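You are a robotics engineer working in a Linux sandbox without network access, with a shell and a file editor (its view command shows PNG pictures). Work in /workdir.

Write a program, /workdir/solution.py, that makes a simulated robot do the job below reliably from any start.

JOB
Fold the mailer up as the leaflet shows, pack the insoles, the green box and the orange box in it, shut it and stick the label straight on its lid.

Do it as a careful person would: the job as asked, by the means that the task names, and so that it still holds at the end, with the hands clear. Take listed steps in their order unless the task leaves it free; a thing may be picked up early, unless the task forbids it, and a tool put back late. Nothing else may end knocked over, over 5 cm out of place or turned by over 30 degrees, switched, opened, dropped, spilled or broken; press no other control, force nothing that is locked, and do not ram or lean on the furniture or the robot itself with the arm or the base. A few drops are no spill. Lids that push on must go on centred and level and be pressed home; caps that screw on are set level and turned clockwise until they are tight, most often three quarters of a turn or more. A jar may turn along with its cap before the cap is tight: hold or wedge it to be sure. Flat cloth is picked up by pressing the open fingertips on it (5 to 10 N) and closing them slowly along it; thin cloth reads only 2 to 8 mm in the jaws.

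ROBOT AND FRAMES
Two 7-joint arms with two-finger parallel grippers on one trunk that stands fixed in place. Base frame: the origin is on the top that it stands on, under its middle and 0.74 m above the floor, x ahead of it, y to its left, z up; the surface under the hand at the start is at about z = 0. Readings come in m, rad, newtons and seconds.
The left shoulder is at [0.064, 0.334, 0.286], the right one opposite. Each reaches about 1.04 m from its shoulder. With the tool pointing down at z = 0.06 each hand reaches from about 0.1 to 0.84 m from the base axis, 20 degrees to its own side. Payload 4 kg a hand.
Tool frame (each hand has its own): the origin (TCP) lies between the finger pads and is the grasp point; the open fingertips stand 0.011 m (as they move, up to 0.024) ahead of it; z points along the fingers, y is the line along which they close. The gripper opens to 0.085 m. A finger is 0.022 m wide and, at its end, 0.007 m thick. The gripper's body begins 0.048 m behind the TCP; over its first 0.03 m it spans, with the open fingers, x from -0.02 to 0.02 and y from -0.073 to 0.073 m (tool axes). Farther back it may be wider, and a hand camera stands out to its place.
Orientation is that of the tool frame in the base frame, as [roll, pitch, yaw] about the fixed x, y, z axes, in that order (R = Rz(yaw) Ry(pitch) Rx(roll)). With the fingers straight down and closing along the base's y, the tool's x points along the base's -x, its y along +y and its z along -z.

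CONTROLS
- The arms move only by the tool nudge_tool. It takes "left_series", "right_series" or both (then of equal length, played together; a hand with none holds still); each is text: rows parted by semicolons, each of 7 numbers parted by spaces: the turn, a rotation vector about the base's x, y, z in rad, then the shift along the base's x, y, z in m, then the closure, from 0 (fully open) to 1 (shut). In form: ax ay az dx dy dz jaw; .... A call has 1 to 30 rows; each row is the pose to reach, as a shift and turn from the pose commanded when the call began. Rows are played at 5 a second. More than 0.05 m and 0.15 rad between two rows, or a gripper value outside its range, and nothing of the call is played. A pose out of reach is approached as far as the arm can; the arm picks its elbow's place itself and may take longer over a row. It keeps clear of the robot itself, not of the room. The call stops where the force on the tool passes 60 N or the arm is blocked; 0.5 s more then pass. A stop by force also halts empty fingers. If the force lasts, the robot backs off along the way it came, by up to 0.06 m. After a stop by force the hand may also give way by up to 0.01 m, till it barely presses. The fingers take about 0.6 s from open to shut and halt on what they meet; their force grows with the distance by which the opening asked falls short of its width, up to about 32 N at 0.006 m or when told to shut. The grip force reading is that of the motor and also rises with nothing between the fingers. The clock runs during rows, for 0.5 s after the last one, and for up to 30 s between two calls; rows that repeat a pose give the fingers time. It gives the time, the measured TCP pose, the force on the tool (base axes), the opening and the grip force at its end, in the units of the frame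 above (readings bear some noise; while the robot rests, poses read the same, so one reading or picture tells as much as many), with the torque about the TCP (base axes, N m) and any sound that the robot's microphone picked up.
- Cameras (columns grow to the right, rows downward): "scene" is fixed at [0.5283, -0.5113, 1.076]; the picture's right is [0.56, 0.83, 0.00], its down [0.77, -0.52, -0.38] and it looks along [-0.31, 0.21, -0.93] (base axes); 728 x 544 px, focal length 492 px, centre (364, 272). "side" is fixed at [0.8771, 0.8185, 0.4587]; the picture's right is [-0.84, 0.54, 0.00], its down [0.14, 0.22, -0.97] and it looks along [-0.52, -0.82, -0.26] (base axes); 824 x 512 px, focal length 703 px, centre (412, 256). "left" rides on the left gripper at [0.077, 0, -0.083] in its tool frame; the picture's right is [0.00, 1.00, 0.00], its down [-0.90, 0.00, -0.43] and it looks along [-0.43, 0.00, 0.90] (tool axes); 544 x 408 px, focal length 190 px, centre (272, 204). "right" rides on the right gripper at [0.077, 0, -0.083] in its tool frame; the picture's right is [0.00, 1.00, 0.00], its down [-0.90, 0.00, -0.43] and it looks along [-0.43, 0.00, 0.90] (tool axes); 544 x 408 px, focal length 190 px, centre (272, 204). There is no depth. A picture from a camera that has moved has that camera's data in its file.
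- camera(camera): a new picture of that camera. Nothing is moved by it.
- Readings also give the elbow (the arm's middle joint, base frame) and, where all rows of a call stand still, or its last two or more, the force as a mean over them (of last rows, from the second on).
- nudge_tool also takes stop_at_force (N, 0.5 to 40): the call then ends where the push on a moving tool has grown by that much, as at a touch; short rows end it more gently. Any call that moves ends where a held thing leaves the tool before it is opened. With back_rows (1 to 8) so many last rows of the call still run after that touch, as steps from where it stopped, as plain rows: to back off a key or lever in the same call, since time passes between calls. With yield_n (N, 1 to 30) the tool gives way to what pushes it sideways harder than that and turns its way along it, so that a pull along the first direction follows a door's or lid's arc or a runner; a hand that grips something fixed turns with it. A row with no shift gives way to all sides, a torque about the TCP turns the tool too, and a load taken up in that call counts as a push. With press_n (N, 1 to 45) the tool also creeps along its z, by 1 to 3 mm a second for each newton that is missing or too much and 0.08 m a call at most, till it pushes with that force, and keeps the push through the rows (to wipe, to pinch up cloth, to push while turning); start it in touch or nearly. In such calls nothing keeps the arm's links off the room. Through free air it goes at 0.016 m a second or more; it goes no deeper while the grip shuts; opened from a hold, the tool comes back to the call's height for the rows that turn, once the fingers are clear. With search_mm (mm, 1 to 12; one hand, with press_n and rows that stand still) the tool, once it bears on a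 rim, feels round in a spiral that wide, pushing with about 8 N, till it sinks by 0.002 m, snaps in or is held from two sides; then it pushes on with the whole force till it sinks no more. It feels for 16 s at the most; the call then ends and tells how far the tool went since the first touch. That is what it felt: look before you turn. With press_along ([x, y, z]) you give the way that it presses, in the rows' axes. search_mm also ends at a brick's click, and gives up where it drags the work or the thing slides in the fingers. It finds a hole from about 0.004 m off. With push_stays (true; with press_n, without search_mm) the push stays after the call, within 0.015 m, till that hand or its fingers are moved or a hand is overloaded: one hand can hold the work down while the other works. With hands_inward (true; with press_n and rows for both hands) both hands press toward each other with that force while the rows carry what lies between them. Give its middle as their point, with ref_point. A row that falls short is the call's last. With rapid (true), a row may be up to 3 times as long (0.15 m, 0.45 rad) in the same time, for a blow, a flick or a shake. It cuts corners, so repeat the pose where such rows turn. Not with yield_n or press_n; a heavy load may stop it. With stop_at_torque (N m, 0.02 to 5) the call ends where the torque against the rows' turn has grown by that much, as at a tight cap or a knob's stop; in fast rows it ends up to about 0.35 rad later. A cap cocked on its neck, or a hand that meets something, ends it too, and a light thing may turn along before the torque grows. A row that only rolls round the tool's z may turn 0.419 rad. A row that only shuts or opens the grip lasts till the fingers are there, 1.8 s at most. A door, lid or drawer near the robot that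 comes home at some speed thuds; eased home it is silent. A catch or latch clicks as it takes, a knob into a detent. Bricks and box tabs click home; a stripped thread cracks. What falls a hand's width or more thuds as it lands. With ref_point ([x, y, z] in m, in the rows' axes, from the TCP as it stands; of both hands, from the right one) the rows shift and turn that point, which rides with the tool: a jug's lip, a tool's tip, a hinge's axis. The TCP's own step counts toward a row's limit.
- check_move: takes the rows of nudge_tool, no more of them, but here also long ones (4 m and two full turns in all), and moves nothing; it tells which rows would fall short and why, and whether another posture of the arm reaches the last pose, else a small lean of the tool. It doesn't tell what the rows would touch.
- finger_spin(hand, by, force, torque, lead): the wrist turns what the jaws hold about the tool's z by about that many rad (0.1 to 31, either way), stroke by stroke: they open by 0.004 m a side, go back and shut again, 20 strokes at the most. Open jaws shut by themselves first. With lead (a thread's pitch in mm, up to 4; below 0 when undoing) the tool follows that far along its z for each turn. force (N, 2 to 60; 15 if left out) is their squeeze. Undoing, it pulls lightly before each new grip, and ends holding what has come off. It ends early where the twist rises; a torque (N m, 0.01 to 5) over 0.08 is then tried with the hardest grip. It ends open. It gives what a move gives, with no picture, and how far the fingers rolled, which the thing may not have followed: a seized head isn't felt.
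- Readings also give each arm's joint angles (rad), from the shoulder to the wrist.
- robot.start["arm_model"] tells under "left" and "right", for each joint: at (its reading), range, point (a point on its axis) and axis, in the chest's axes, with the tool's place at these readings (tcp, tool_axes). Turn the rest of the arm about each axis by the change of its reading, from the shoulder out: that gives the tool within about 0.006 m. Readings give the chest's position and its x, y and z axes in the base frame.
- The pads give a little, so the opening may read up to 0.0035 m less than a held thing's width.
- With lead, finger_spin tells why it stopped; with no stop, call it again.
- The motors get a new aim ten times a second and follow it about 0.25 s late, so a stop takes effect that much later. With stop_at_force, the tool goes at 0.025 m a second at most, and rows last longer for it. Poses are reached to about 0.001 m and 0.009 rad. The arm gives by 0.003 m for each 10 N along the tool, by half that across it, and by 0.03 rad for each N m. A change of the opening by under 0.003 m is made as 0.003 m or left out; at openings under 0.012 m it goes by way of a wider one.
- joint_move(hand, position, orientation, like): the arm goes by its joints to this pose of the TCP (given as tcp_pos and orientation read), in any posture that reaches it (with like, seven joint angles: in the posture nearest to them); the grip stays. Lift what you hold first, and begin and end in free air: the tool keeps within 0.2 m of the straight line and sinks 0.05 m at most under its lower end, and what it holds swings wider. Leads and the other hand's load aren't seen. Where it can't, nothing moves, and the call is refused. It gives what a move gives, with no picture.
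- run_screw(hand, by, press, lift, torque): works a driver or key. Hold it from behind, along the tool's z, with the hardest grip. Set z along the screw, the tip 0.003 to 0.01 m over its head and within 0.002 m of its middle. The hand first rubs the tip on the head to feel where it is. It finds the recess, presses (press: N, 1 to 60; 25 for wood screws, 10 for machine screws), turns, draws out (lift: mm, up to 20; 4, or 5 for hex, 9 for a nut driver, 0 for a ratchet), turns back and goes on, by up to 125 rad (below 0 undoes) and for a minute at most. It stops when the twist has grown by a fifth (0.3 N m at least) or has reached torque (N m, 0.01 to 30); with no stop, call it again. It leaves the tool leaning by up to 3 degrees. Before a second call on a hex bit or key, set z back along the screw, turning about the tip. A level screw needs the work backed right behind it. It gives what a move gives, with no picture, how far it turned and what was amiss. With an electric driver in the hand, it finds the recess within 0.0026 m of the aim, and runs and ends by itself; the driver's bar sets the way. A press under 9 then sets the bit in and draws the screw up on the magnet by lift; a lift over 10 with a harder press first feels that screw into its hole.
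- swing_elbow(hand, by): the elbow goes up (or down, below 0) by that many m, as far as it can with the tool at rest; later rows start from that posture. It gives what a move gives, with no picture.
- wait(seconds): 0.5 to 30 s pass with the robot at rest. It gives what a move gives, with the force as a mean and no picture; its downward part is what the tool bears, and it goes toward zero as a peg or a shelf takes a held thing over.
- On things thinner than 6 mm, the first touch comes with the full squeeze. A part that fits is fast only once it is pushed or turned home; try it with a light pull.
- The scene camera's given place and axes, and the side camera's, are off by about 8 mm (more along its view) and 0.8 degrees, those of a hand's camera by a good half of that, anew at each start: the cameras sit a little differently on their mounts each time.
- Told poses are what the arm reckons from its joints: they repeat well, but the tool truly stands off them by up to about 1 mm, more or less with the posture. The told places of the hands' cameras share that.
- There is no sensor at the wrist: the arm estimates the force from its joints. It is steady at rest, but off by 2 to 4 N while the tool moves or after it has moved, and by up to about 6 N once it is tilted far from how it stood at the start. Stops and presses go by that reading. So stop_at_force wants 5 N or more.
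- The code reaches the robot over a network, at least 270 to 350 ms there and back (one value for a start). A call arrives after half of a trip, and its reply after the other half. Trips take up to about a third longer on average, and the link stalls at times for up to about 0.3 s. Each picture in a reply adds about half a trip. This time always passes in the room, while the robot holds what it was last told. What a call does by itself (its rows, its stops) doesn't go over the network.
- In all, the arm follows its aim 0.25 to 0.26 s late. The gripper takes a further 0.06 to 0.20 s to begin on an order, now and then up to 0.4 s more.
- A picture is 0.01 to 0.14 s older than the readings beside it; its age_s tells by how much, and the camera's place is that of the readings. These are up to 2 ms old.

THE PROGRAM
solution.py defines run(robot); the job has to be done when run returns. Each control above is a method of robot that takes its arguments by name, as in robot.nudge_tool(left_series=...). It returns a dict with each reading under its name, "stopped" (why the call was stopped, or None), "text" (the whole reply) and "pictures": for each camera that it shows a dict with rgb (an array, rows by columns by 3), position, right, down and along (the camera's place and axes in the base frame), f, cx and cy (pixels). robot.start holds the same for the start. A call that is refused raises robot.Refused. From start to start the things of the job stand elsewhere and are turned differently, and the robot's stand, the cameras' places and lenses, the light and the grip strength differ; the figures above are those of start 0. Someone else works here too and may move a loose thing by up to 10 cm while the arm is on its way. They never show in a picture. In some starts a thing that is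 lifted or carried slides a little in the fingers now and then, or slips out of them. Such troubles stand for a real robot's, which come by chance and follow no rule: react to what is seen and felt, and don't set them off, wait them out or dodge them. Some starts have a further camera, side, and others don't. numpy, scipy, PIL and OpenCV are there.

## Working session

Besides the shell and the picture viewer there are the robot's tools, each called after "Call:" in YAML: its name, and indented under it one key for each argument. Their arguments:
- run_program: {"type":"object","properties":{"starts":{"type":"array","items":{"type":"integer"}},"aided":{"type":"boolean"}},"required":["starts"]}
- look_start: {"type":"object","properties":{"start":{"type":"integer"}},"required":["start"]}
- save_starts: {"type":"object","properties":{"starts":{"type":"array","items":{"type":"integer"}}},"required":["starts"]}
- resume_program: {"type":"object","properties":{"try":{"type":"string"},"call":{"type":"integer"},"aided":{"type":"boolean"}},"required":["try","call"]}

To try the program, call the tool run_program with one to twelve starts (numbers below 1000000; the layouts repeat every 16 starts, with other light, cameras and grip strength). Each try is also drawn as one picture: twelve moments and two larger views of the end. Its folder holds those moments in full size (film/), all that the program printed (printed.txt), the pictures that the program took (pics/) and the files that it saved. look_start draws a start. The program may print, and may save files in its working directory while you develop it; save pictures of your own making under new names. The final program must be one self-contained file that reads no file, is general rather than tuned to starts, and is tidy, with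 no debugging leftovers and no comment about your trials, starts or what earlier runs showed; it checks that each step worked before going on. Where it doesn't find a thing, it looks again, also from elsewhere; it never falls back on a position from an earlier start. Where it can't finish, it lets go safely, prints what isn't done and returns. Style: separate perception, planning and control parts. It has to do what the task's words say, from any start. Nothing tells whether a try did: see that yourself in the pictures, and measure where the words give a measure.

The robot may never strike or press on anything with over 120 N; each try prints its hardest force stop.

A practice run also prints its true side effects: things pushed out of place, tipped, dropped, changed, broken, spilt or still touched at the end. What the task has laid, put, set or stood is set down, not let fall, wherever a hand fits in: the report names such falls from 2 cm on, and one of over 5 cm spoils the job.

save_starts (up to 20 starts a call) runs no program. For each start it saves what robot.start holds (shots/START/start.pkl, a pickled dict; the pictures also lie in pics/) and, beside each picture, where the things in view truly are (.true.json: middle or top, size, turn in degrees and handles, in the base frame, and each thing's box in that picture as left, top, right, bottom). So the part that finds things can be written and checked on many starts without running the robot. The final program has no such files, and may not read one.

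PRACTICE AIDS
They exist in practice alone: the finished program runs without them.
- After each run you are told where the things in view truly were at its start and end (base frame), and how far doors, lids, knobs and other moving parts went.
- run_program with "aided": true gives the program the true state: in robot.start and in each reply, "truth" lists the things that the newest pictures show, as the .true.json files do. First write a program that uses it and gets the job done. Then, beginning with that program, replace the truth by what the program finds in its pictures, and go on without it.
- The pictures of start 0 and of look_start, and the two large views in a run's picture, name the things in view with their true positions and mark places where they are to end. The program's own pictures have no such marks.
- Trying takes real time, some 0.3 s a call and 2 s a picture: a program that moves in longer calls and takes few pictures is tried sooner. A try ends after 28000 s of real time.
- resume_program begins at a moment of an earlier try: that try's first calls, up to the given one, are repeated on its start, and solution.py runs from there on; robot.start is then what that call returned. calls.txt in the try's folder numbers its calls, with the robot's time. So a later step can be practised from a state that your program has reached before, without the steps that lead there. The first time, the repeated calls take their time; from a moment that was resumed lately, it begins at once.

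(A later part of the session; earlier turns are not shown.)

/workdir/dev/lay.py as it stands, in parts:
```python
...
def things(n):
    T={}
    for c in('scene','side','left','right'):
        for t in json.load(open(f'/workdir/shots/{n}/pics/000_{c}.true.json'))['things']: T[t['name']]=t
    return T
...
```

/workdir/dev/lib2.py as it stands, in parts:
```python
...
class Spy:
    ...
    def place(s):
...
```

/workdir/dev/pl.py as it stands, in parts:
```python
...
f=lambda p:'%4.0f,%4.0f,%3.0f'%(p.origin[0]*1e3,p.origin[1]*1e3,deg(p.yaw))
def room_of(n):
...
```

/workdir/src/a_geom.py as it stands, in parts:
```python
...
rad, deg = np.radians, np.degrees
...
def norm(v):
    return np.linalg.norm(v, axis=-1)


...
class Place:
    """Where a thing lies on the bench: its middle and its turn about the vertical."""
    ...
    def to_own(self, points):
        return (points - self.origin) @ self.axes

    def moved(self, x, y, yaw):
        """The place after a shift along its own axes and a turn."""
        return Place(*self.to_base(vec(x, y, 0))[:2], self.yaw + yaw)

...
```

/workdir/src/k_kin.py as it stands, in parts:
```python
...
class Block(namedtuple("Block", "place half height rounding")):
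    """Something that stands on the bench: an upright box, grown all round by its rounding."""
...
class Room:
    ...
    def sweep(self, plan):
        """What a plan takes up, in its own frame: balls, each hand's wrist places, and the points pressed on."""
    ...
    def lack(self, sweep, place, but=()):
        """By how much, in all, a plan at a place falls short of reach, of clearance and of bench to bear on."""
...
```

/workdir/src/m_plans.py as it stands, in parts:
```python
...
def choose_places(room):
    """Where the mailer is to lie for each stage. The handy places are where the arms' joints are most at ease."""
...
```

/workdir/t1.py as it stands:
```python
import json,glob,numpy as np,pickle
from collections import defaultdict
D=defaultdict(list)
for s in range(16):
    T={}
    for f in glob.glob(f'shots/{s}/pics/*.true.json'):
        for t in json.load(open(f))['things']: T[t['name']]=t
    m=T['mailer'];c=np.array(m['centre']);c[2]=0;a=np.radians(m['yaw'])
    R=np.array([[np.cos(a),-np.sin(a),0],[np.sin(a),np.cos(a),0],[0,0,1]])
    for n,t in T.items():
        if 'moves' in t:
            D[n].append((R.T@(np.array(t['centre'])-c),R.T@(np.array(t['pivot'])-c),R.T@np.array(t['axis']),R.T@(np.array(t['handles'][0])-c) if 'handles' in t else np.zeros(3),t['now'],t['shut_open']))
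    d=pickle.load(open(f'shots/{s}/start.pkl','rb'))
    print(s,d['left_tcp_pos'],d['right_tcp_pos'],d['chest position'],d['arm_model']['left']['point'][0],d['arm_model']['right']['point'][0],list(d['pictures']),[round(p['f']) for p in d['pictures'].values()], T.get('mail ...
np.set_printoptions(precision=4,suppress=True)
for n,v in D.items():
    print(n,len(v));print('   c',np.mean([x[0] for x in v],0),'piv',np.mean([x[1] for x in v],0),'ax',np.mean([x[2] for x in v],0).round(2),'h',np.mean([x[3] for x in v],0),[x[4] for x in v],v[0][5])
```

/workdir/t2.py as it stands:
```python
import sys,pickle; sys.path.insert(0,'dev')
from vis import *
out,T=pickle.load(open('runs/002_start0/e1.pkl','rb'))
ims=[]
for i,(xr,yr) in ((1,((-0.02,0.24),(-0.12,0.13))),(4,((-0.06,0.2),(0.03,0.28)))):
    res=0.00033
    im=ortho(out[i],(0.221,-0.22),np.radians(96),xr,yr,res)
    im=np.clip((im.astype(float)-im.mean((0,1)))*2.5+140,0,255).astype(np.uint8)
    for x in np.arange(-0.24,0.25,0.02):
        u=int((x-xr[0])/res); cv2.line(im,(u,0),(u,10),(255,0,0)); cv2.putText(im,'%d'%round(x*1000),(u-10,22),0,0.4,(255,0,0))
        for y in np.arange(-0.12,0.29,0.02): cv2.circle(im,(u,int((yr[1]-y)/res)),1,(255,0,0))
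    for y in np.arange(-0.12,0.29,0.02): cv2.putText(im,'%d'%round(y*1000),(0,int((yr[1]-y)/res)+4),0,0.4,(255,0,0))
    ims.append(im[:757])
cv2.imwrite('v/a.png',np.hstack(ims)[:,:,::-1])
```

View /workdir/shots/8/pics/000_scene.png

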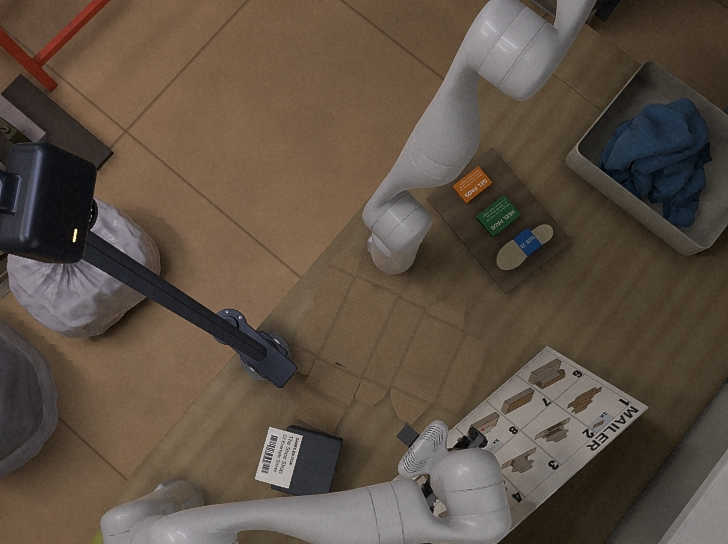

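```bash
cd /workdir && ls shots/8/pics runs/068_start8 runs/068_start8/pics runs/060_start72/pics; cat dev/lay.py dev/pl.py dev/b.py; cat dev/real.py dev/mock.py
```

```text
runs/060_start72/pics:
000_left.json
000_left.png
000_right.json
000_right.png
000_scene.json
000_scene.png
000_side.json
000_side.png
005_left.json
005_left.png
006_right.json
006_right.png
007_scene.json
007_scene.png
011_left.json
011_left.png
012_right.json
012_right.png
013_scene.json
013_scene.png

runs/068_start8:
pics

runs/068_start8/pics:
000_left.json
000_left.png
000_right.json
000_right.png
000_scene.json
000_scene.png
000_side.json
000_side.png

shots/8/pics:
000_left.json
000_left.png
000_left.true.json
000_right.json
000_right.png
000_right.true.json
000_scene.json
000_scene.png
000_scene.true.json
000_side.json
000_side.png
000_side.true.json
import json,numpy as np,cv2
def things(n):
    T={}
    for c in('scene','side','left','right'):
        for t in json.load(open(f'/workdir/shots/{n}/pics/000_{c}.true.json'))['things']: T[t['name']]=t
    return T
if __name__=='__main__':
  W=np.full((4*300,4*400,3),255,np.uint8)
  half=[(90,-109),(109,-106),(134,-91),(134,-52),(154,-50),(219,-43),(219,43),(154,50),(134,52),(134,91),(109,106),(82,112),(118,131),(133,151),(133,180),(82,197),(77,259)]
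  out=np.array(half+[(-x,y) for x,y in half[::-1]])/1000
  for n in range(16):
    T=things(n); f=lambda k:(f"{T[k]['centre'][0]:.3f},{T[k]['centre'][1]:.3f},{T[k]['yaw']:.0f}" if k in T else '-')
    print(n,'M',f('mailer'),'feeder',f('label feeder'),'label',f('label'),'board',f('goods board'),[k for k in T if not any(w in k for w in('mailer','label','box','insoles','board'))])
    px=lambda P:np.int32(np.c_[n%4*400+230+P[:,1]*250,n//4*300+110+P[:,0]*250])
    for k,t in T.items():
        if 'size' in t and 'centre' in t:
            a=np.radians(t['yaw']); R=np.array([[np.cos(a),-np.sin(a)],[np.sin(a),np.cos(a)]])
            P=(out if k=='mailer' else np.array([[1,1],[1,-1],[-1,-1],[-1,1]])*np.array(t['size'][:2])/2)@R.T+t['centre'][:2]
            cv2.polylines(W,[px(P)],True,(0,0,200) if k=='mailer' else (0,0,0))
    for c in((.06,.33),(.06,-.33),(0,0)): cv2.circle(W,tuple(px(np.array([c]))[0]),12,(200,0,0))
    cv2.putText(W,str(n),(n%4*400+5,n//4*300+20),0,0.6,(0,0,0))
  cv2.imwrite('v/a.png',W)
import glob,sys,time,pickle; sys.path.insert(0,'dev'); from lay import things
exec(''.join(open(f).read() for f in sorted(glob.glob('src/[a-n]_*.py'))))
f=lambda p:'%4.0f,%4.0f,%3.0f'%(p.origin[0]*1e3,p.origin[1]*1e3,deg(p.yaw))
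def room_of(n):
    s=pickle.load(open(f'shots/{n}/start.pkl','rb')); T=things(n); P=lambda k:Place(*T[k]['centre'][:2],rad(T[k]['yaw']))
    room=Room({h:Arm(s['arm_model'][h],vec(*s['chest position'])) for h in HANDS})
    room.things['feeder']=feeder_block(P('label'))
    for g in GOODS:
        if g.name in T: room.things[g.name]=board_block(g,P(g.name))
    room.bench_front=P('mailer').to_base(np.vstack(list(panel_corners({}).values())))[:,0].max()
    room.bench_front=.305 if n in(1,15) else .36
    return room,P
if __name__=='__main__':
  for n in map(int,sys.argv[1:]):
    room,P=room_of(n); t=time.time(); bp=room.best_place; out=[]
    def spy(plans,handy):
        b=bp(plans,handy); L=[room.lack(room.sweep(p),b)*1e3 for p in plans]; out.append(f(b)+('!%d:%.0f'%(np.argmax(L),max(L)) if max(L)>1 else '')); return b
    room.best_place=spy; choose_places(room); print(n,'|'.join(out),'%.0fs'%(time.time()-t))
import json,sys,glob,pickle,subprocess,os
os.chdir('/workdir'); out=''.join(open(f).read() for f in sorted(glob.glob('src/[a-y]_*.py')))+open('dev/model.py').read()
res='RESUME_N=0; RESUME=None\n'; tail=''; st='0'
for a in sys.argv[1:]:
    if a[0]=='@':
        r,n=a[1:].split(':'); d=glob.glob(f'runs/{r}*' if '_' not in r else f'runs/{r}')[0]; S={}; st=str(int(d.split('start')[1])%16)
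        with open(d+'/states.pkl','rb') as f:
            try:
                while 1: k,v=pickle.load(f); S[k]=v
            except EOFError: pass
        res=f'RESUME_N={n}; RESUME={pickle.dumps(S[int(n)])!r}\n'
        L=[l for l in map(json.loads,open(d+'/log.jsonl')) if l['n']<=int(n) and 'left_width' in l][-1]
        res+='RESUME_J=%r\n'%{h:L[h+'_joint angles'] for h in('left','right')}
    elif '=' in a: tail+=a+'\n'
    elif a.isdigit(): st=a
    else: tail+=open(f'dev/{a}.py').read()
open('solution.py','w').write(out+res+open('dev/lib2.py').read()+tail)
os.system(f'python3 dev/mock.py {st} 2>&1 | tail -40 | cut -c1-200; date')
class MockEyes:
    def __init__(e,s): e.spy=s; e.mounts={}
    def calibrate(e,*a): pass
    def view(e,*a): pass
    def find_blank(e,v): return e.spy.place()
    def find_mailer(e,v,place,folds,o): return place,o[0]
    def find_goods(e,v,g,foot=BOARD,around=None): return Sighting(around or e.spy.of(g.name),foot+GOODS_HEIGHT)
    def lies_in_mailer(e,*a): return True
    def find_label(e,v,around=None): return e.spy.of('label')
    def find_stuck_label(e,v,m): return m
    def find_held_label(e,v,h,g): return g
TN={'front':'front wall','back':'back wall','lid':'lid','tuck':'tuck flap'}
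for _s,_a in((1,'right '),(-1,'left ')): TN.update({('front ear',_s):_a+'front ear',('back ear',_s):_a+'back ear',('wing',_s):_a+'lid wing',('outer',_s):_a+'outer wall',('top',_s):_a+'wall top',('inner',_s):_a+'inner wall'})
def watch(s,j):
    views,fm,cf,fg,fl,fh,fs=j.views,j.eyes.find_mailer,j.eyes.card.fit,j.eyes.find_goods,j.eyes.find_label,j.eyes.find_held_label,j.eyes.find_stuck_label; fits=[]; s.errs=[]; s.sups=[]
    def w_views(*hands):
        hands=hands or HANDS; s.look=dict(n=s.n,tag=s.tag,pics={h:s.npic+k for k,h in enumerate(hands)},hands=freeze({h:j.rig.pose(h) for h in HANDS}),mounts=j.eyes.mounts); return views(*hands)
    def log(kind,**k):
        with open('looks.pkl','ab') as f: pickle.dump(dict(s.look,kind=kind,truth=s.truth,fresh=s.fresh,place=freeze(s.place()) if 'mailer' in s.truth else None,**freeze(k)),f)
    def w_cf(*a,**k): f=cf(*a,**k); fits.append(f); return f
    def w_fm(v,place,folds,o):
        fits.clear(); ch=o[0]; p,A=fm(v,place,folds,o); log('mailer',prior=place,folds=dict(folds),changes=ch,result=p,angles=A); sup=max(f.support for f in fits); s.sups.append(sup); bad=sup<.46; msg=''
        if p and 'mailer' in s.fresh:
            T=s.place(); e=vec(*T.to_own(p.origin)[:2]*1e3,deg(wrap(p.yaw-T.yaw))); s.errs.append(e); bad|=abs(e).max()>2.5; msg+=' err %.1f,%.1f,%.1f'%tuple(e)
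            for n,a in A.items():
                t=s.truth.get('mailer '+TN[n],{})
                if t.get('name') in s.fresh and abs(t['now']-a)>(6 if n=='lid' else 14): bad=True; msg+=f" {ABBR[TN[n]]}{a:.0f}/{t['now']:.0f}"
        if bad: print('  LOOK',s.n,s.tag,' '.join('%.2f:%.0f'%(f.support,f.score) for f in fits)+msg)
        return p,A
    def w_fg(v,g,*a): r=fg(v,g,*a); log(g.name,result=r,args=list(a)); return r
    def w_fl(v,*a): r=fl(v,*a); log('label',result=r); return r
    def w_fh(v,h,g):
        r=fh(v,h,g); log('held',result=r)
        if r: print('  held %.1f,%.1f,%.1f'%(*(r.tip-g.tip)[:2]*1e3,deg(turn_between(g.axes,r.axes)[2])),end='')
        return r
    def w_fs(v,m):
        r=fs(v,m); log('stuck',result=r)
        if r: print('  stuck %.1f,%.1f,%.1f'%(*m.to_own(r.origin)[:2]*1e3,deg(wrap(r.yaw-m.yaw,np.pi))))
        return r
    j.views,j.eyes.find_mailer,j.eyes.card.fit,j.eyes.find_goods,j.eyes.find_label,j.eyes.find_held_label,j.eyes.find_stuck_label=w_views,w_fm,w_cf,w_fg,w_fl,w_fh,w_fs
FROM,TO=0,99; DO=None
def run(robot):
    global find_bench_front
    s=Spy(robot); s.start.setdefault('pictures',{}); j=Job(s)
    if s.mock: j.eyes=MockEyes(s); find_bench_front=lambda v,M:0.305 if M.origin[0]<0.16 else 0.36; sys.stdout=sys.stderr
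    else: watch(s,j)
    s.attach(j)
    if RESUME and not s.mock: j.eyes.calibrate=lambda *a:None
    if DO: exec(DO)
    for k,(name,step) in list(enumerate(j.steps()))[FROM:TO+1]:
        if not j.attempt(name,step): print('GAVE UP'); break
        print(f'{k}:{s.n}',end=' ')
    s.save(); print(s.brief())
    if not s.mock: print('minsup %.2f'%min(s.sups,default=0),'maxerr',abs(np.array(s.errs)).max(0).round(1) if s.errs else '')
"""kinematic mock: only catches python errors and row-limit errors"""
import sys,pickle,runpy,io,contextlib,os,numpy as np
from scipy.spatial.transform import Rotation as R
from scipy.spatial.distance import cdist
NT=27
def cloud(p,q,j):
    h=(1-j)*.0425; tip=np.sqrt(.0575**2-(h-.0057)**2)-.0332; P=[]
    for d,x,y in((0,.011,h+.008),(.007,.011,h+.0127),(.02,.011,h+.018),(.038,.0195,h+.026),(.05,.0195,h+.0315),(.07,.0195,max(.048,h+.03)),(.088,.0195,.062+h*.2)):
        P+=[(a*x,b*y,tip-d) for a in(-1,0,1) for b in(-1,0,1)]
    for z in np.arange(-.05,-.33,-.02): P+=[((.0375 if z>-.12 else .044)*np.cos(a),(.0375 if z>-.12 else .044)*np.sin(a),z) for a in np.arange(12)*np.pi/6]
    P+=[(x,y,z) for x in(-.054,.06,.08,.10) for y in(-.02,0,.02) for z in(-.085,-.105,-.125)]+[(x,y,z) for x in(.06,.09) for y in(-.045,-.02,0,.02,.045) for z in(-.15,-.17)]
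    return q.apply(P)+p

def turn(axis,a): return R.from_rotvec(axis*a).as_matrix()
class Kin:
    def __init__(self,model,chest):
        self.limits=np.array(model["range"]); self.zero=np.array(model["at"]); self.points=np.array(model["point"])+chest
        self.axes=np.array([a/np.linalg.norm(a) for a in np.array(model["axis"])]); self.tcp=np.array(model["tcp"])+chest; self.tool=R.from_matrix(np.array(model["tool_axes"]).T).as_matrix()
    def forward(self,joints):
        axes,shift,points,directions=np.eye(3),np.zeros(3),[],[]
        for point,axis,angle in zip(self.points,self.axes,joints-self.zero):
            points.append(axes@point+shift); directions.append(axes@axis); axes=axes@G['turn'](axis,angle); shift=points[-1]-axes@point
        return axes@self.tcp+shift,axes@self.tool,np.array(points),np.array(directions)
    def follow(self,joints,pose):
        for _ in range(2):
            tcp,tool,points,axes=self.forward(joints); J=np.vstack([np.cross(axes,tcp-points).T,axes.T])
            joints=joints+J.T@np.linalg.solve(J@J.T+1e-4*np.eye(6),np.concatenate([pose.tcp-tcp,G['turn_between'](tool,pose.axes)]))
        return joints
class Mock:
    class Refused(Exception): pass
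    def __init__(s,n):
        import json
        s.start=pickle.load(open(f'/workdir/shots/{n}/start.pkl','rb')); T={}
        for c in('scene','side','left','right'):
            for t in json.load(open(f'/workdir/shots/{n}/pics/000_{c}.true.json'))['things']: T[t['name']]=t
        for k,y in(('insoles',-.5),('green box',-.58),('orange box',-.66)): T.setdefault(k,dict(name=k,centre=[.2,y,0],yaw=0))
        s.start['truth']=list(T.values()); s.st=dict(s.start,text='',stopped=None); s.A=G['Rig'](s).arms; s.arms={h:Kin(s.start['arm_model'][h],np.array(s.start['chest position'])) for h in s.A}
    def who(s):
        return G['where']()
        f=sys._getframe(3); N=[]
        while f and f.f_code.co_name!='run':
            if f.f_code.co_name not in('play','move','stroke','travel','<module>'): N.append(f'{f.f_code.co_name}:{f.f_lineno}')
            f=f.f_back
        return N[:2]
    def nudge_tool(s,**k):
        C={h:[cloud(s.st[h+'_tcp_pos'],R.from_euler('xyz',s.st[h+'_orientation']),1-s.st[h+'_width']/.085)]*30 for h in('left','right')}
        for h in('left','right'):
            if h+'_series' in k:
                rows=np.array([[float(v) for v in r.split()] for r in k[h+'_series'].split(';')]); assert len(rows)<=30
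                a=np.vstack([np.zeros(7),rows]); m=3 if k.get('rapid') else 1
                assert np.linalg.norm(np.diff(a[:,3:6],axis=0),axis=1).max()<=0.05*m
                assert (R.from_rotvec(a[1:,:3])*R.from_rotvec(a[:-1,:3]).inv()).magnitude().max()<=0.15*m
                P=s.st[h+'_tcp_pos']+rows[:,3:6]; Q=R.from_rotvec(rows[:,:3])*R.from_euler('xyz',s.st[h+'_orientation'])
                d=np.linalg.norm(P-0.3095*Q.apply([0,0,1])-[0.06,0.33 if h=='left' else -0.33,0.286],axis=1)
                if d.min()<0.243 or d.max()>0.72: print('REACH',h,s.who(),d.min().round(3),d.max().round(3),file=sys.stderr)
                J=np.array(s.st[h+'_joint angles']); JJ=[]
                p0,q0=np.array(s.st[h+'_tcp_pos']),R.from_euler('xyz',s.st[h+'_orientation'])
                for p,q in zip(P,Q):
                    for u in(.5,1): J=s.arms[h].follow(J,G['Pose'].from_tcp(p0+u*(p-p0),(R.from_rotvec(u*(q*q0.inv()).as_rotvec())*q0).as_matrix(),0))
                    p0,q0=p,q; JJ.append(J)
                JJ=np.array(JJ); s.st[h+'_joint angles']=list(J); m=np.minimum(JJ-s.arms[h].limits[:,0],s.arms[h].limits[:,1]-JJ).min(0)
                if m.min()<0.02: print('JOINT',h,s.who(),'j',m.argmin()+1,m.min().round(2),'j6',abs(JJ[:,5]).min().round(2),file=sys.stderr)
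                if os.environ.get('JV')==h: print(s.who(),J.round(2),file=sys.stderr)
                C[h]=[cloud(p,q,j) for p,q,j in zip(P,Q,rows[:,6])]
                s.st[h+'_tcp_pos']=list(s.st[h+'_tcp_pos']+rows[-1,3:6]); s.st[h+'_width']=0.085*(1-rows[-1,6])
                s.st[h+'_orientation']=list((R.from_rotvec(rows[-1,:3])*R.from_euler('xyz',s.st[h+'_orientation'])).as_euler('xyz'))
        d=min(cdist(a,b).min() for a,b in zip(*C.values())); z=min(a[:,2].min() for c in C.values() for a in [x[NT:] for x in c])
        if d<0.012 or z<-0.002: print('CLOSE',s.who(),d.round(3),z.round(3),file=sys.stderr)
        s.st['t']+=len(rows)*0.2+0.85; w=s.who(); out=dict(s.st,text='click' if 'rock_in' in w else '')
        for h in('left','right'):
            if h+'_series' in k:
                if w.startswith('hold') or 'crease' in w: out[h+'_force']=[0,0,32]
                if w.endswith(':lift'): out[h+'_force']=[0,0,12]
                if s.st[h+'_width']<1e-4: out[h+'_width']=.01 if 'wall.grip' in w or 'rock' in w else 0.0005 if 'peel' in w else .003 if w.endswith(('grip','carry')) else .05 if w.startswith(('pack','pick','set_down')) else 0
                P=s.arms[h].forward(np.array(s.st[h+'_joint angles']))[2]; d=np.linalg.norm(np.linspace(P[3],P[5],20)[:,:2],axis=1).min()
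                if d<0.075: print('POLE',h,w,d.round(3),file=sys.stderr)
        return out
    def joint_move(s,hand,position,orientation,like=None):
        s.st[hand+'_tcp_pos']=position; s.st[hand+'_orientation']=orientation; s.st[hand+'_joint angles']=like; s.st['t']+=4; return dict(s.st)
    def swing_elbow(s,hand,by):
        J=s.A[hand].posture(G['Pose'].from_tcp(np.array(s.st[hand+'_tcp_pos']),R.from_euler('xyz',s.st[hand+'_orientation']).as_matrix(),0),0)
        if s.st[hand+'_joint angles'][5]<0: print('FLIPPED',hand,file=sys.stderr)
        s.st[hand+'_joint angles']=list(J); s.st['t']+=3; return dict(s.st)
    def wait(s,seconds): s.st['t']+=seconds; return dict(s.st)
    def __getattr__(s,n): return lambda **k: dict(s.st)
os.chdir('/tmp'); G=runpy.run_path('/workdir/solution.py'); m=Mock(int(sys.argv[1]) if len(sys.argv)>1 else 0)
with contextlib.redirect_stdout(io.StringIO()): G['run'](m)
print('mock ok, t',round(m.st['t']))
```

```bash
cd /workdir && python3 dev/lay.py; cat dev/lib2.py; cat dev/t1.py dev/t2.py
```

```text
0 M 0.221,-0.220,96 feeder 0.178,0.179,73 label 0.225,0.164,73 board 0.086,-0.572,-103 ['work t-shirt', 'laundry tub']
1 M 0.157,-0.172,106 feeder - label 0.107,0.163,62 board 0.173,-0.553,-173 ['work t-shirt', 'laundry tub']
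2 M 0.194,-0.166,98 feeder - label 0.150,0.129,86 board 0.205,-0.623,180 ['work t-shirt', 'laundry tub']
3 M 0.228,-0.204,115 feeder - label 0.202,0.146,61 board 0.218,-0.636,1 ['work t-shirt', 'laundry tub']
4 M 0.222,-0.276,87 feeder - label 0.204,0.139,88 board 0.157,-0.601,68 ['work t-shirt', 'laundry tub']
5 M 0.187,-0.134,55 feeder 0.150,0.147,88 label 0.200,0.146,88 board 0.231,-0.558,-14 []
6 M 0.216,-0.170,72 feeder 0.202,0.170,103 label 0.250,0.181,103 board 0.242,-0.535,-180 []
7 M 0.197,-0.252,80 feeder - label 0.187,0.048,81 board 0.072,-0.626,96 ['work t-shirt', 'laundry tub']
8 M 0.103,0.165,-75 feeder 0.197,-0.105,-65 label 0.152,-0.126,-65 board - ['work t-shirt']
9 M 0.208,-0.274,117 feeder - label 0.201,0.096,104 board 0.170,-0.620,92 ['work t-shirt', 'laundry tub']
10 M 0.211,-0.173,65 feeder - label 0.179,0.145,99 board - []
11 M 0.221,-0.190,127 feeder - label 0.228,0.147,83 board 0.127,-0.569,78 ['work t-shirt', 'laundry tub']
12 M 0.223,-0.235,81 feeder - label 0.194,0.050,75 board 0.240,-0.639,-177 ['work t-shirt']
13 M 0.214,-0.193,73 feeder - label 0.189,0.149,75 board 0.201,-0.645,178 ['work t-shirt', 'laundry tub']
14 M 0.222,-0.173,75 feeder 0.131,0.096,105 label 0.179,0.109,105 board 0.151,-0.587,94 ['work t-shirt']
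15 M 0.152,-0.175,79 feeder - label 0.108,0.165,115 board 0.067,-0.571,87 ['work t-shirt', 'laundry tub']

import json, pickle, time, sys, traceback
np.set_printoptions(precision=4, suppress=True, linewidth=200)
PIV={'right inner wall':(161,0),'right wall top':(154,0),'right outer wall':(93,0),'left inner wall':(-161,0),'left wall top':(-154,0),'left outer wall':(-93,0),'front wall':(0,-49),'back wall':(0,49),'lid':(0,110),'tuck flap':(0,205),'right front ear':(90,-80),'right back ear':(90,80),'left front ear':(-90,-80),'left back ear':(-90,80)}
ABBR={'front wall':'F','back wall':'B','lid':'L','tuck flap':'K'}
for _s,_a in(('right','+'),('left','-')):
    ABBR.update({f'{_s} front ear':'Ef'+_a,f'{_s} back ear':'Eb'+_a,f'{_s} outer wall':'O'+_a,f'{_s} wall top':'T'+_a,f'{_s} inner wall':'I'+_a,f'{_s} lid wing':'W'+_a})
def freeze(v):
    if isinstance(v,Place): return ('#P',*v.origin[:2],v.yaw)
    if isinstance(v,Pose): return ('#O',v.tip,v.axes,v.gap)
    if isinstance(v,Block): return ('#B',*map(freeze,v))
    if isinstance(v,Goods): return ('#G',*v)
    if isinstance(v,Sighting): return ('#S',*map(freeze,v))
    if isinstance(v,list): return list(map(freeze,v))
    if isinstance(v,dict): return {freeze(k):freeze(x) for k,x in v.items()}
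    return v
def thaw(v):
    if isinstance(v,tuple) and v and isinstance(v[0],str) and v[0][0]=='#': return {'#P':Place,'#O':Pose,'#B':Block,'#G':lambda n,*a:[g for g in GOODS if g.name==n][0],'#S':Sighting}[v[0]](*map(thaw,v[1:]))
    if isinstance(v,list): return list(map(thaw,v))
    if isinstance(v,dict): return {thaw(k):thaw(x) for k,x in v.items()}
    return v
def where():
    fr=sys._getframe(2); N=[]; W=None; nm=None
    while fr and fr.f_code.co_name!='run':
        L=fr.f_locals
        if W is None: W=L.get('way') if isinstance(L.get('way'),Way) else (L['ways'][0] if isinstance(L.get('ways'),tuple) and L['ways'] else None)
        if W is not None and nm is None:
            for k,v in L.items():
                if isinstance(v,SimpleNamespace):
                    for a,b in vars(v).items():
                        if b is W: nm=(k+'.' if k!='plan' else '')+a
        if type(L.get('self')).__name__ in('Job','DevJob') and fr.f_code.co_name not in('stroke','travel','locate','<lambda>','pinch','repose','approach'): N.append(fr.f_code.co_name)
        fr=fr.f_back
    return (N[0] if N else '')+(':'+nm if nm else '')
class Spy:
    """wraps robot: keeps truth, logs"""
    def __init__(s,robot):
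        s.r=robot; s.mock=type(robot).__name__=='Mock'; s.truth={}; s.Refused=robot.Refused; s.n=RESUME_N; s.fresh=set(); s.job=None; s.state=pickle.loads(RESUME) if RESUME else None; s.tag=''; s.npic=0
        st=dict(robot.start)
        if 'left_width' not in st: st.update(robot.wait(seconds=0.5)); s.n+=1
        st.setdefault('arm_model',ARM_MODEL); s.start=st; s.note(st,'start')
    def note(s,rep,name):
        if 'left_width' in rep: s.last=rep
        T=rep.get('truth') or []
        if isinstance(T,dict): T=T.get('things',[])
        if T: s.fresh={t['name'] for t in T}
        for t in T: s.truth[t['name']]=t
        with open('log.jsonl','a') as f: f.write(json.dumps(dict({k:v for k,v in rep.items() if k not in('pictures','arm_model')},call=name,n=s.n,tag=s.tag),default=str)+'\n')
        if name!='start':
            if rep.get('stopped') and 'guide' not in s.tag: print('  STOP',s.n,s.tag,rep['stopped'][11:90])
            for line in rep.get('text','').split('\n'):
                if any(w in line.lower() for w in(' short','thud')): print('  TXT',s.n,s.tag,line[:200])
    def __getattr__(s,name):
        f=getattr(s.r,name)
        def call(**k):
            s.save()
            if name!='camera': s.tag=where()
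            s.n+=1
            try: rep=f(**k)
            except s.Refused as e: print('  REFUSED',s.n,s.tag,str(e)[:200]); raise
            s.note(rep,name); s.npic+=name=='camera'
            return rep
        return call
    def attach(s,job):
        s.job=job; rig=job.rig
        if s.state:
            S=thaw(s.state['job']); rig.aim=S['aim']; vars(job).update(S['job']); vars(job.room).update(S['room']); vars(job.eyes).update(S['eyes'])
            if s.mock:
                for h,a in rig.aim.items(): s.r.st.update({h+'_tcp_pos':list(a.tcp),h+'_orientation':list(Rotation.from_matrix(a.axes).as_euler('xyz')),h+'_width':a.gap,h+'_joint angles':RESUME_J[h]})
                s.r.st['truth']=list(s.state['truth'].values()); s.truth={}; s.fresh=set()
            s.truth={**s.state['truth'],**s.truth}
    def save(s):
        j=s.job
        if j and not s.mock:
            own=lambda o:{k:v for k,v in vars(o).items() if k not in('rig','room','eyes','arms','robot','spy','card','open_pictures') and not callable(v)}
            with open('states.pkl','ab') as f: pickle.dump((s.n,dict(truth=s.truth,job=freeze(dict(aim=j.rig.aim,job=own(j),room=own(j.room),eyes=own(j.eyes))))),f)
    def place(s):
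        m=s.truth['mailer']; A=[(0,0)];B=[m['centre'][:2]]
        for n,p in PIV.items():
            t=s.truth.get('mailer '+n)
            if t and t['name'] in s.fresh and abs(t['pivot'][2]-0.002)<0.004: A.append(vec(*p)/1000);B.append(t['pivot'][:2])
        if len(A)<4: return Place(*m['centre'][:2],rad(m['yaw']))
        A=np.array(A,float)@[1,1j];B=np.array(B)@[1,1j]
        a=np.angle(((B-B.mean())*np.conj(A-A.mean())).sum()); c=B.mean()-A.mean()*np.exp(1j*a)
        return Place(c.real,c.imag,a)
    def of(s,name): t=s.truth[name]; return Place(*t['centre'][:2],rad(t['yaw']))
    def see(s,name):
        for cam in('side','scene'):
            if name in s.fresh and (name!='mailer' or sum(n.startswith('mailer') for n in s.fresh)>9): break
            try: s.camera(camera=cam)
            except s.Refused: pass
    def brief(s):
        m=s.truth.get('mailer')
        return f"[{s.n}] t{s.last['t']:.0f} "+("M(%.0f,%.0f,%.0f) "%(*np.array(m['centre'][:2])*1000,m['yaw'])+' '.join(f"{a}{s.truth['mailer '+n]['now']:.0f}" for n,a in ABBR.items() if abs(s.truth.get('mailer '+n,{}).get('now',0))>2) if m else '')
def stepwise(s,j,way,cams=('scene',),skip=0):
    sp=0.1
    for k,p in enumerate(way.poses):
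        if not isinstance(p,Pose): sp=p; continue
        j.rig.move(way.hand,j.mailer.carry([p]),sp)
        if k>=skip:
            for c in cams: s.camera(camera=c)
            print(k,s.brief(),(j.rig.read(way.hand,'force')@j.mailer.axes).round(0),'w%.1f'%(j.rig.read(way.hand,'width')*1e3))
def badroll(s,j):
    try: j.roll_wall(1,plan_roll(1)); print('no failure')
    except Trouble as e: print(e); print(s.brief()); j.rig.let_go(); j.survey()
```

View /workdir/v/a.png

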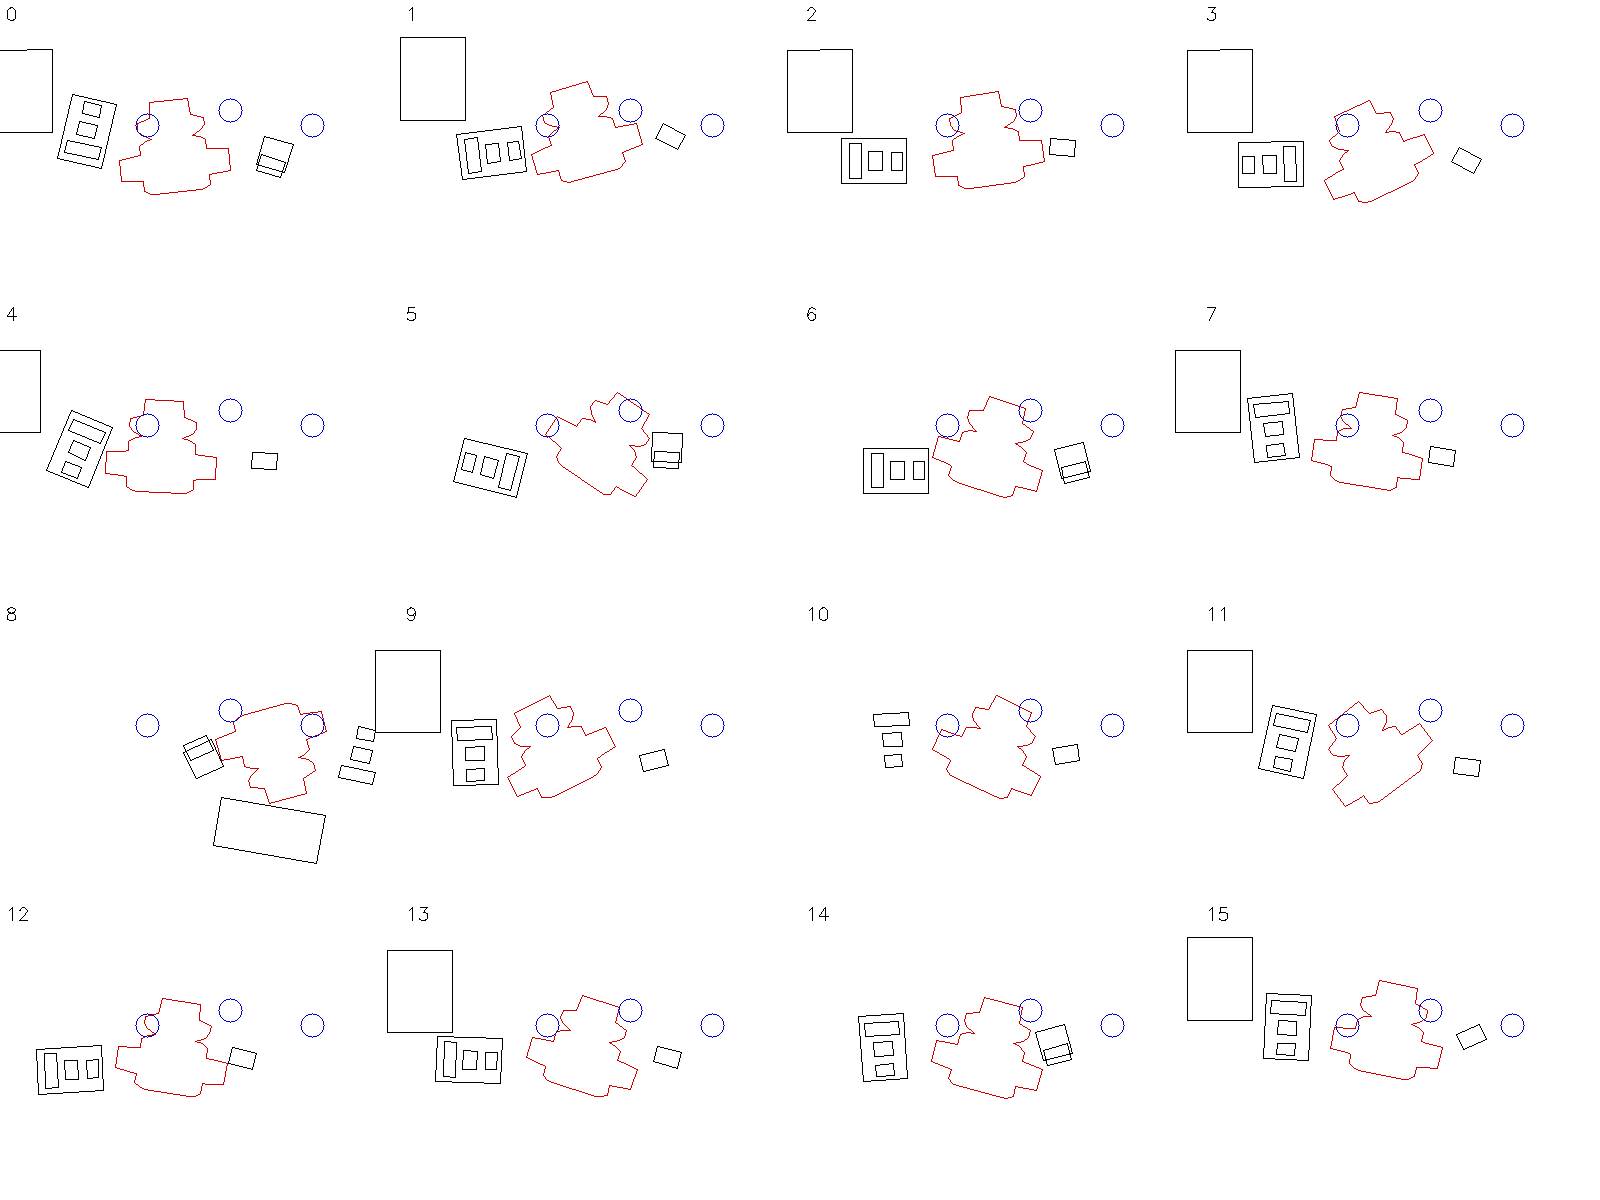

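View /workdir/shots/8/pics/000_side.png

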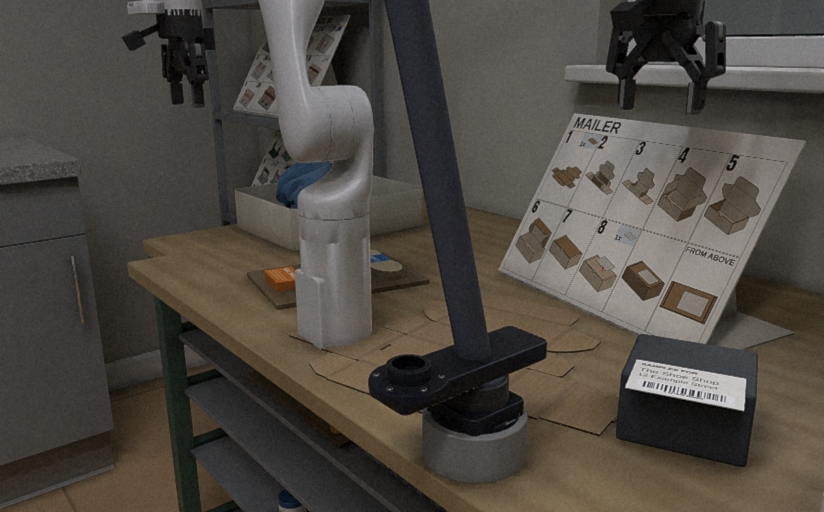

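```bash
cd /workdir && cp -r src src_bak4 && cat > dev/l8.py <<'EOF'
import sys; sys.path.insert(0,'dev')
from pl import *
import pl
T=things(8); LF=[t for k,t in T.items() if 'leaflet' in k][0]
class Wedge:
    def __init__(s,place,half,run,h): s.place,s.half,s.run,s.h=place,half,run,h
    def distance(s,P):
        u,v,z=s.place.to_own(P).T; L=np.hypot(s.run,s.h)
        o=np.column_stack([(z*s.run-u*s.h)/L,z-s.h,abs(v)-s.half])
        return norm(np.maximum(o,0))+np.minimum(o.max(1),0)
def room8(opt):
    room,P=room_of(8); room.bench_front=0.62
    lp=Place(*LF['centre'][:2],rad(LF['yaw']+90)); d=min(LF['size'][:2]); w=max(LF['size'][:2])
    if lp.axes[0,0]<0: lp=lp.moved(0,0,np.pi)
    room.things['leaflet']=Wedge(lp.moved(-d/2,0,0),w/2,0.17,LF['size'][2])
    room.things['wall']=Block(Place(0.9,0,0),(0.2,2),2,0)
    if opt=='A':
        for k,b in room.things.items():
            p=Place(b.place.origin[0],-b.place.origin[1],-b.place.yaw)
            if isinstance(b,Wedge): b.place=p
            else: room.things[k]=b._replace(place=p)
    if opt=='B': room.arms={'left':room.arms['right'],'right':room.arms['left']}
    return room,P
if __name__=='__main__':
  print(LF)
  for opt in sys.argv[1:]:
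    room,P=room8(opt)
    def spy(plans,handy):
        S=[room.sweep(p) for p in plans]; c=lambda p:norm([room.lack(s,p) for s in S])
        yaws=range(20,180,15) if opt in'AC' else range(-180,1,15)
        G=sorted(((c(p),i,p) for i,p in enumerate(Place(x,y,rad(a)) for x in np.arange(.06,.56,.04) for y in np.arange(-.44,.45,.04) for a in yaws)))
        out=[]
        for _,_,p in G[:150]:
            if all(p.distance(q)>.14 for q in out) and len(out)<3:
                r=optimize.minimize(lambda v:c(Place(v[0],v[1],v[2]*4)),[*p.origin[:2],p.yaw/4],method='Nelder-Mead',options=dict(xatol=1e-3,fatol=1e-4)).x
                out.append(Place(r[0],r[1],r[2]*4))
        print(opt,' | '.join(f(p)+' '+','.join('%.0f'%(room.lack(s,p)*1e3) for s in S) for p in out),flush=True)
    room.best_place=spy; choose_places(room)
EOF
(nohup python3 dev/l8.py A B C > /tmp/l8.txt 2>&1 &) ; python3 dev/b.py real 1
```

```text
CLOSE lift_edge:lift 0.006 0.006
CLOSE lift_edge:leave 0.012 0.006
0:22 1:54 2:108 3:155 4:172 5:189 6:206 7:233 8:249 9:265 10:284 11:286 [286] t556 M(157,-172,106) 
mock ok, t 556
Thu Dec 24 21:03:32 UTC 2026
```

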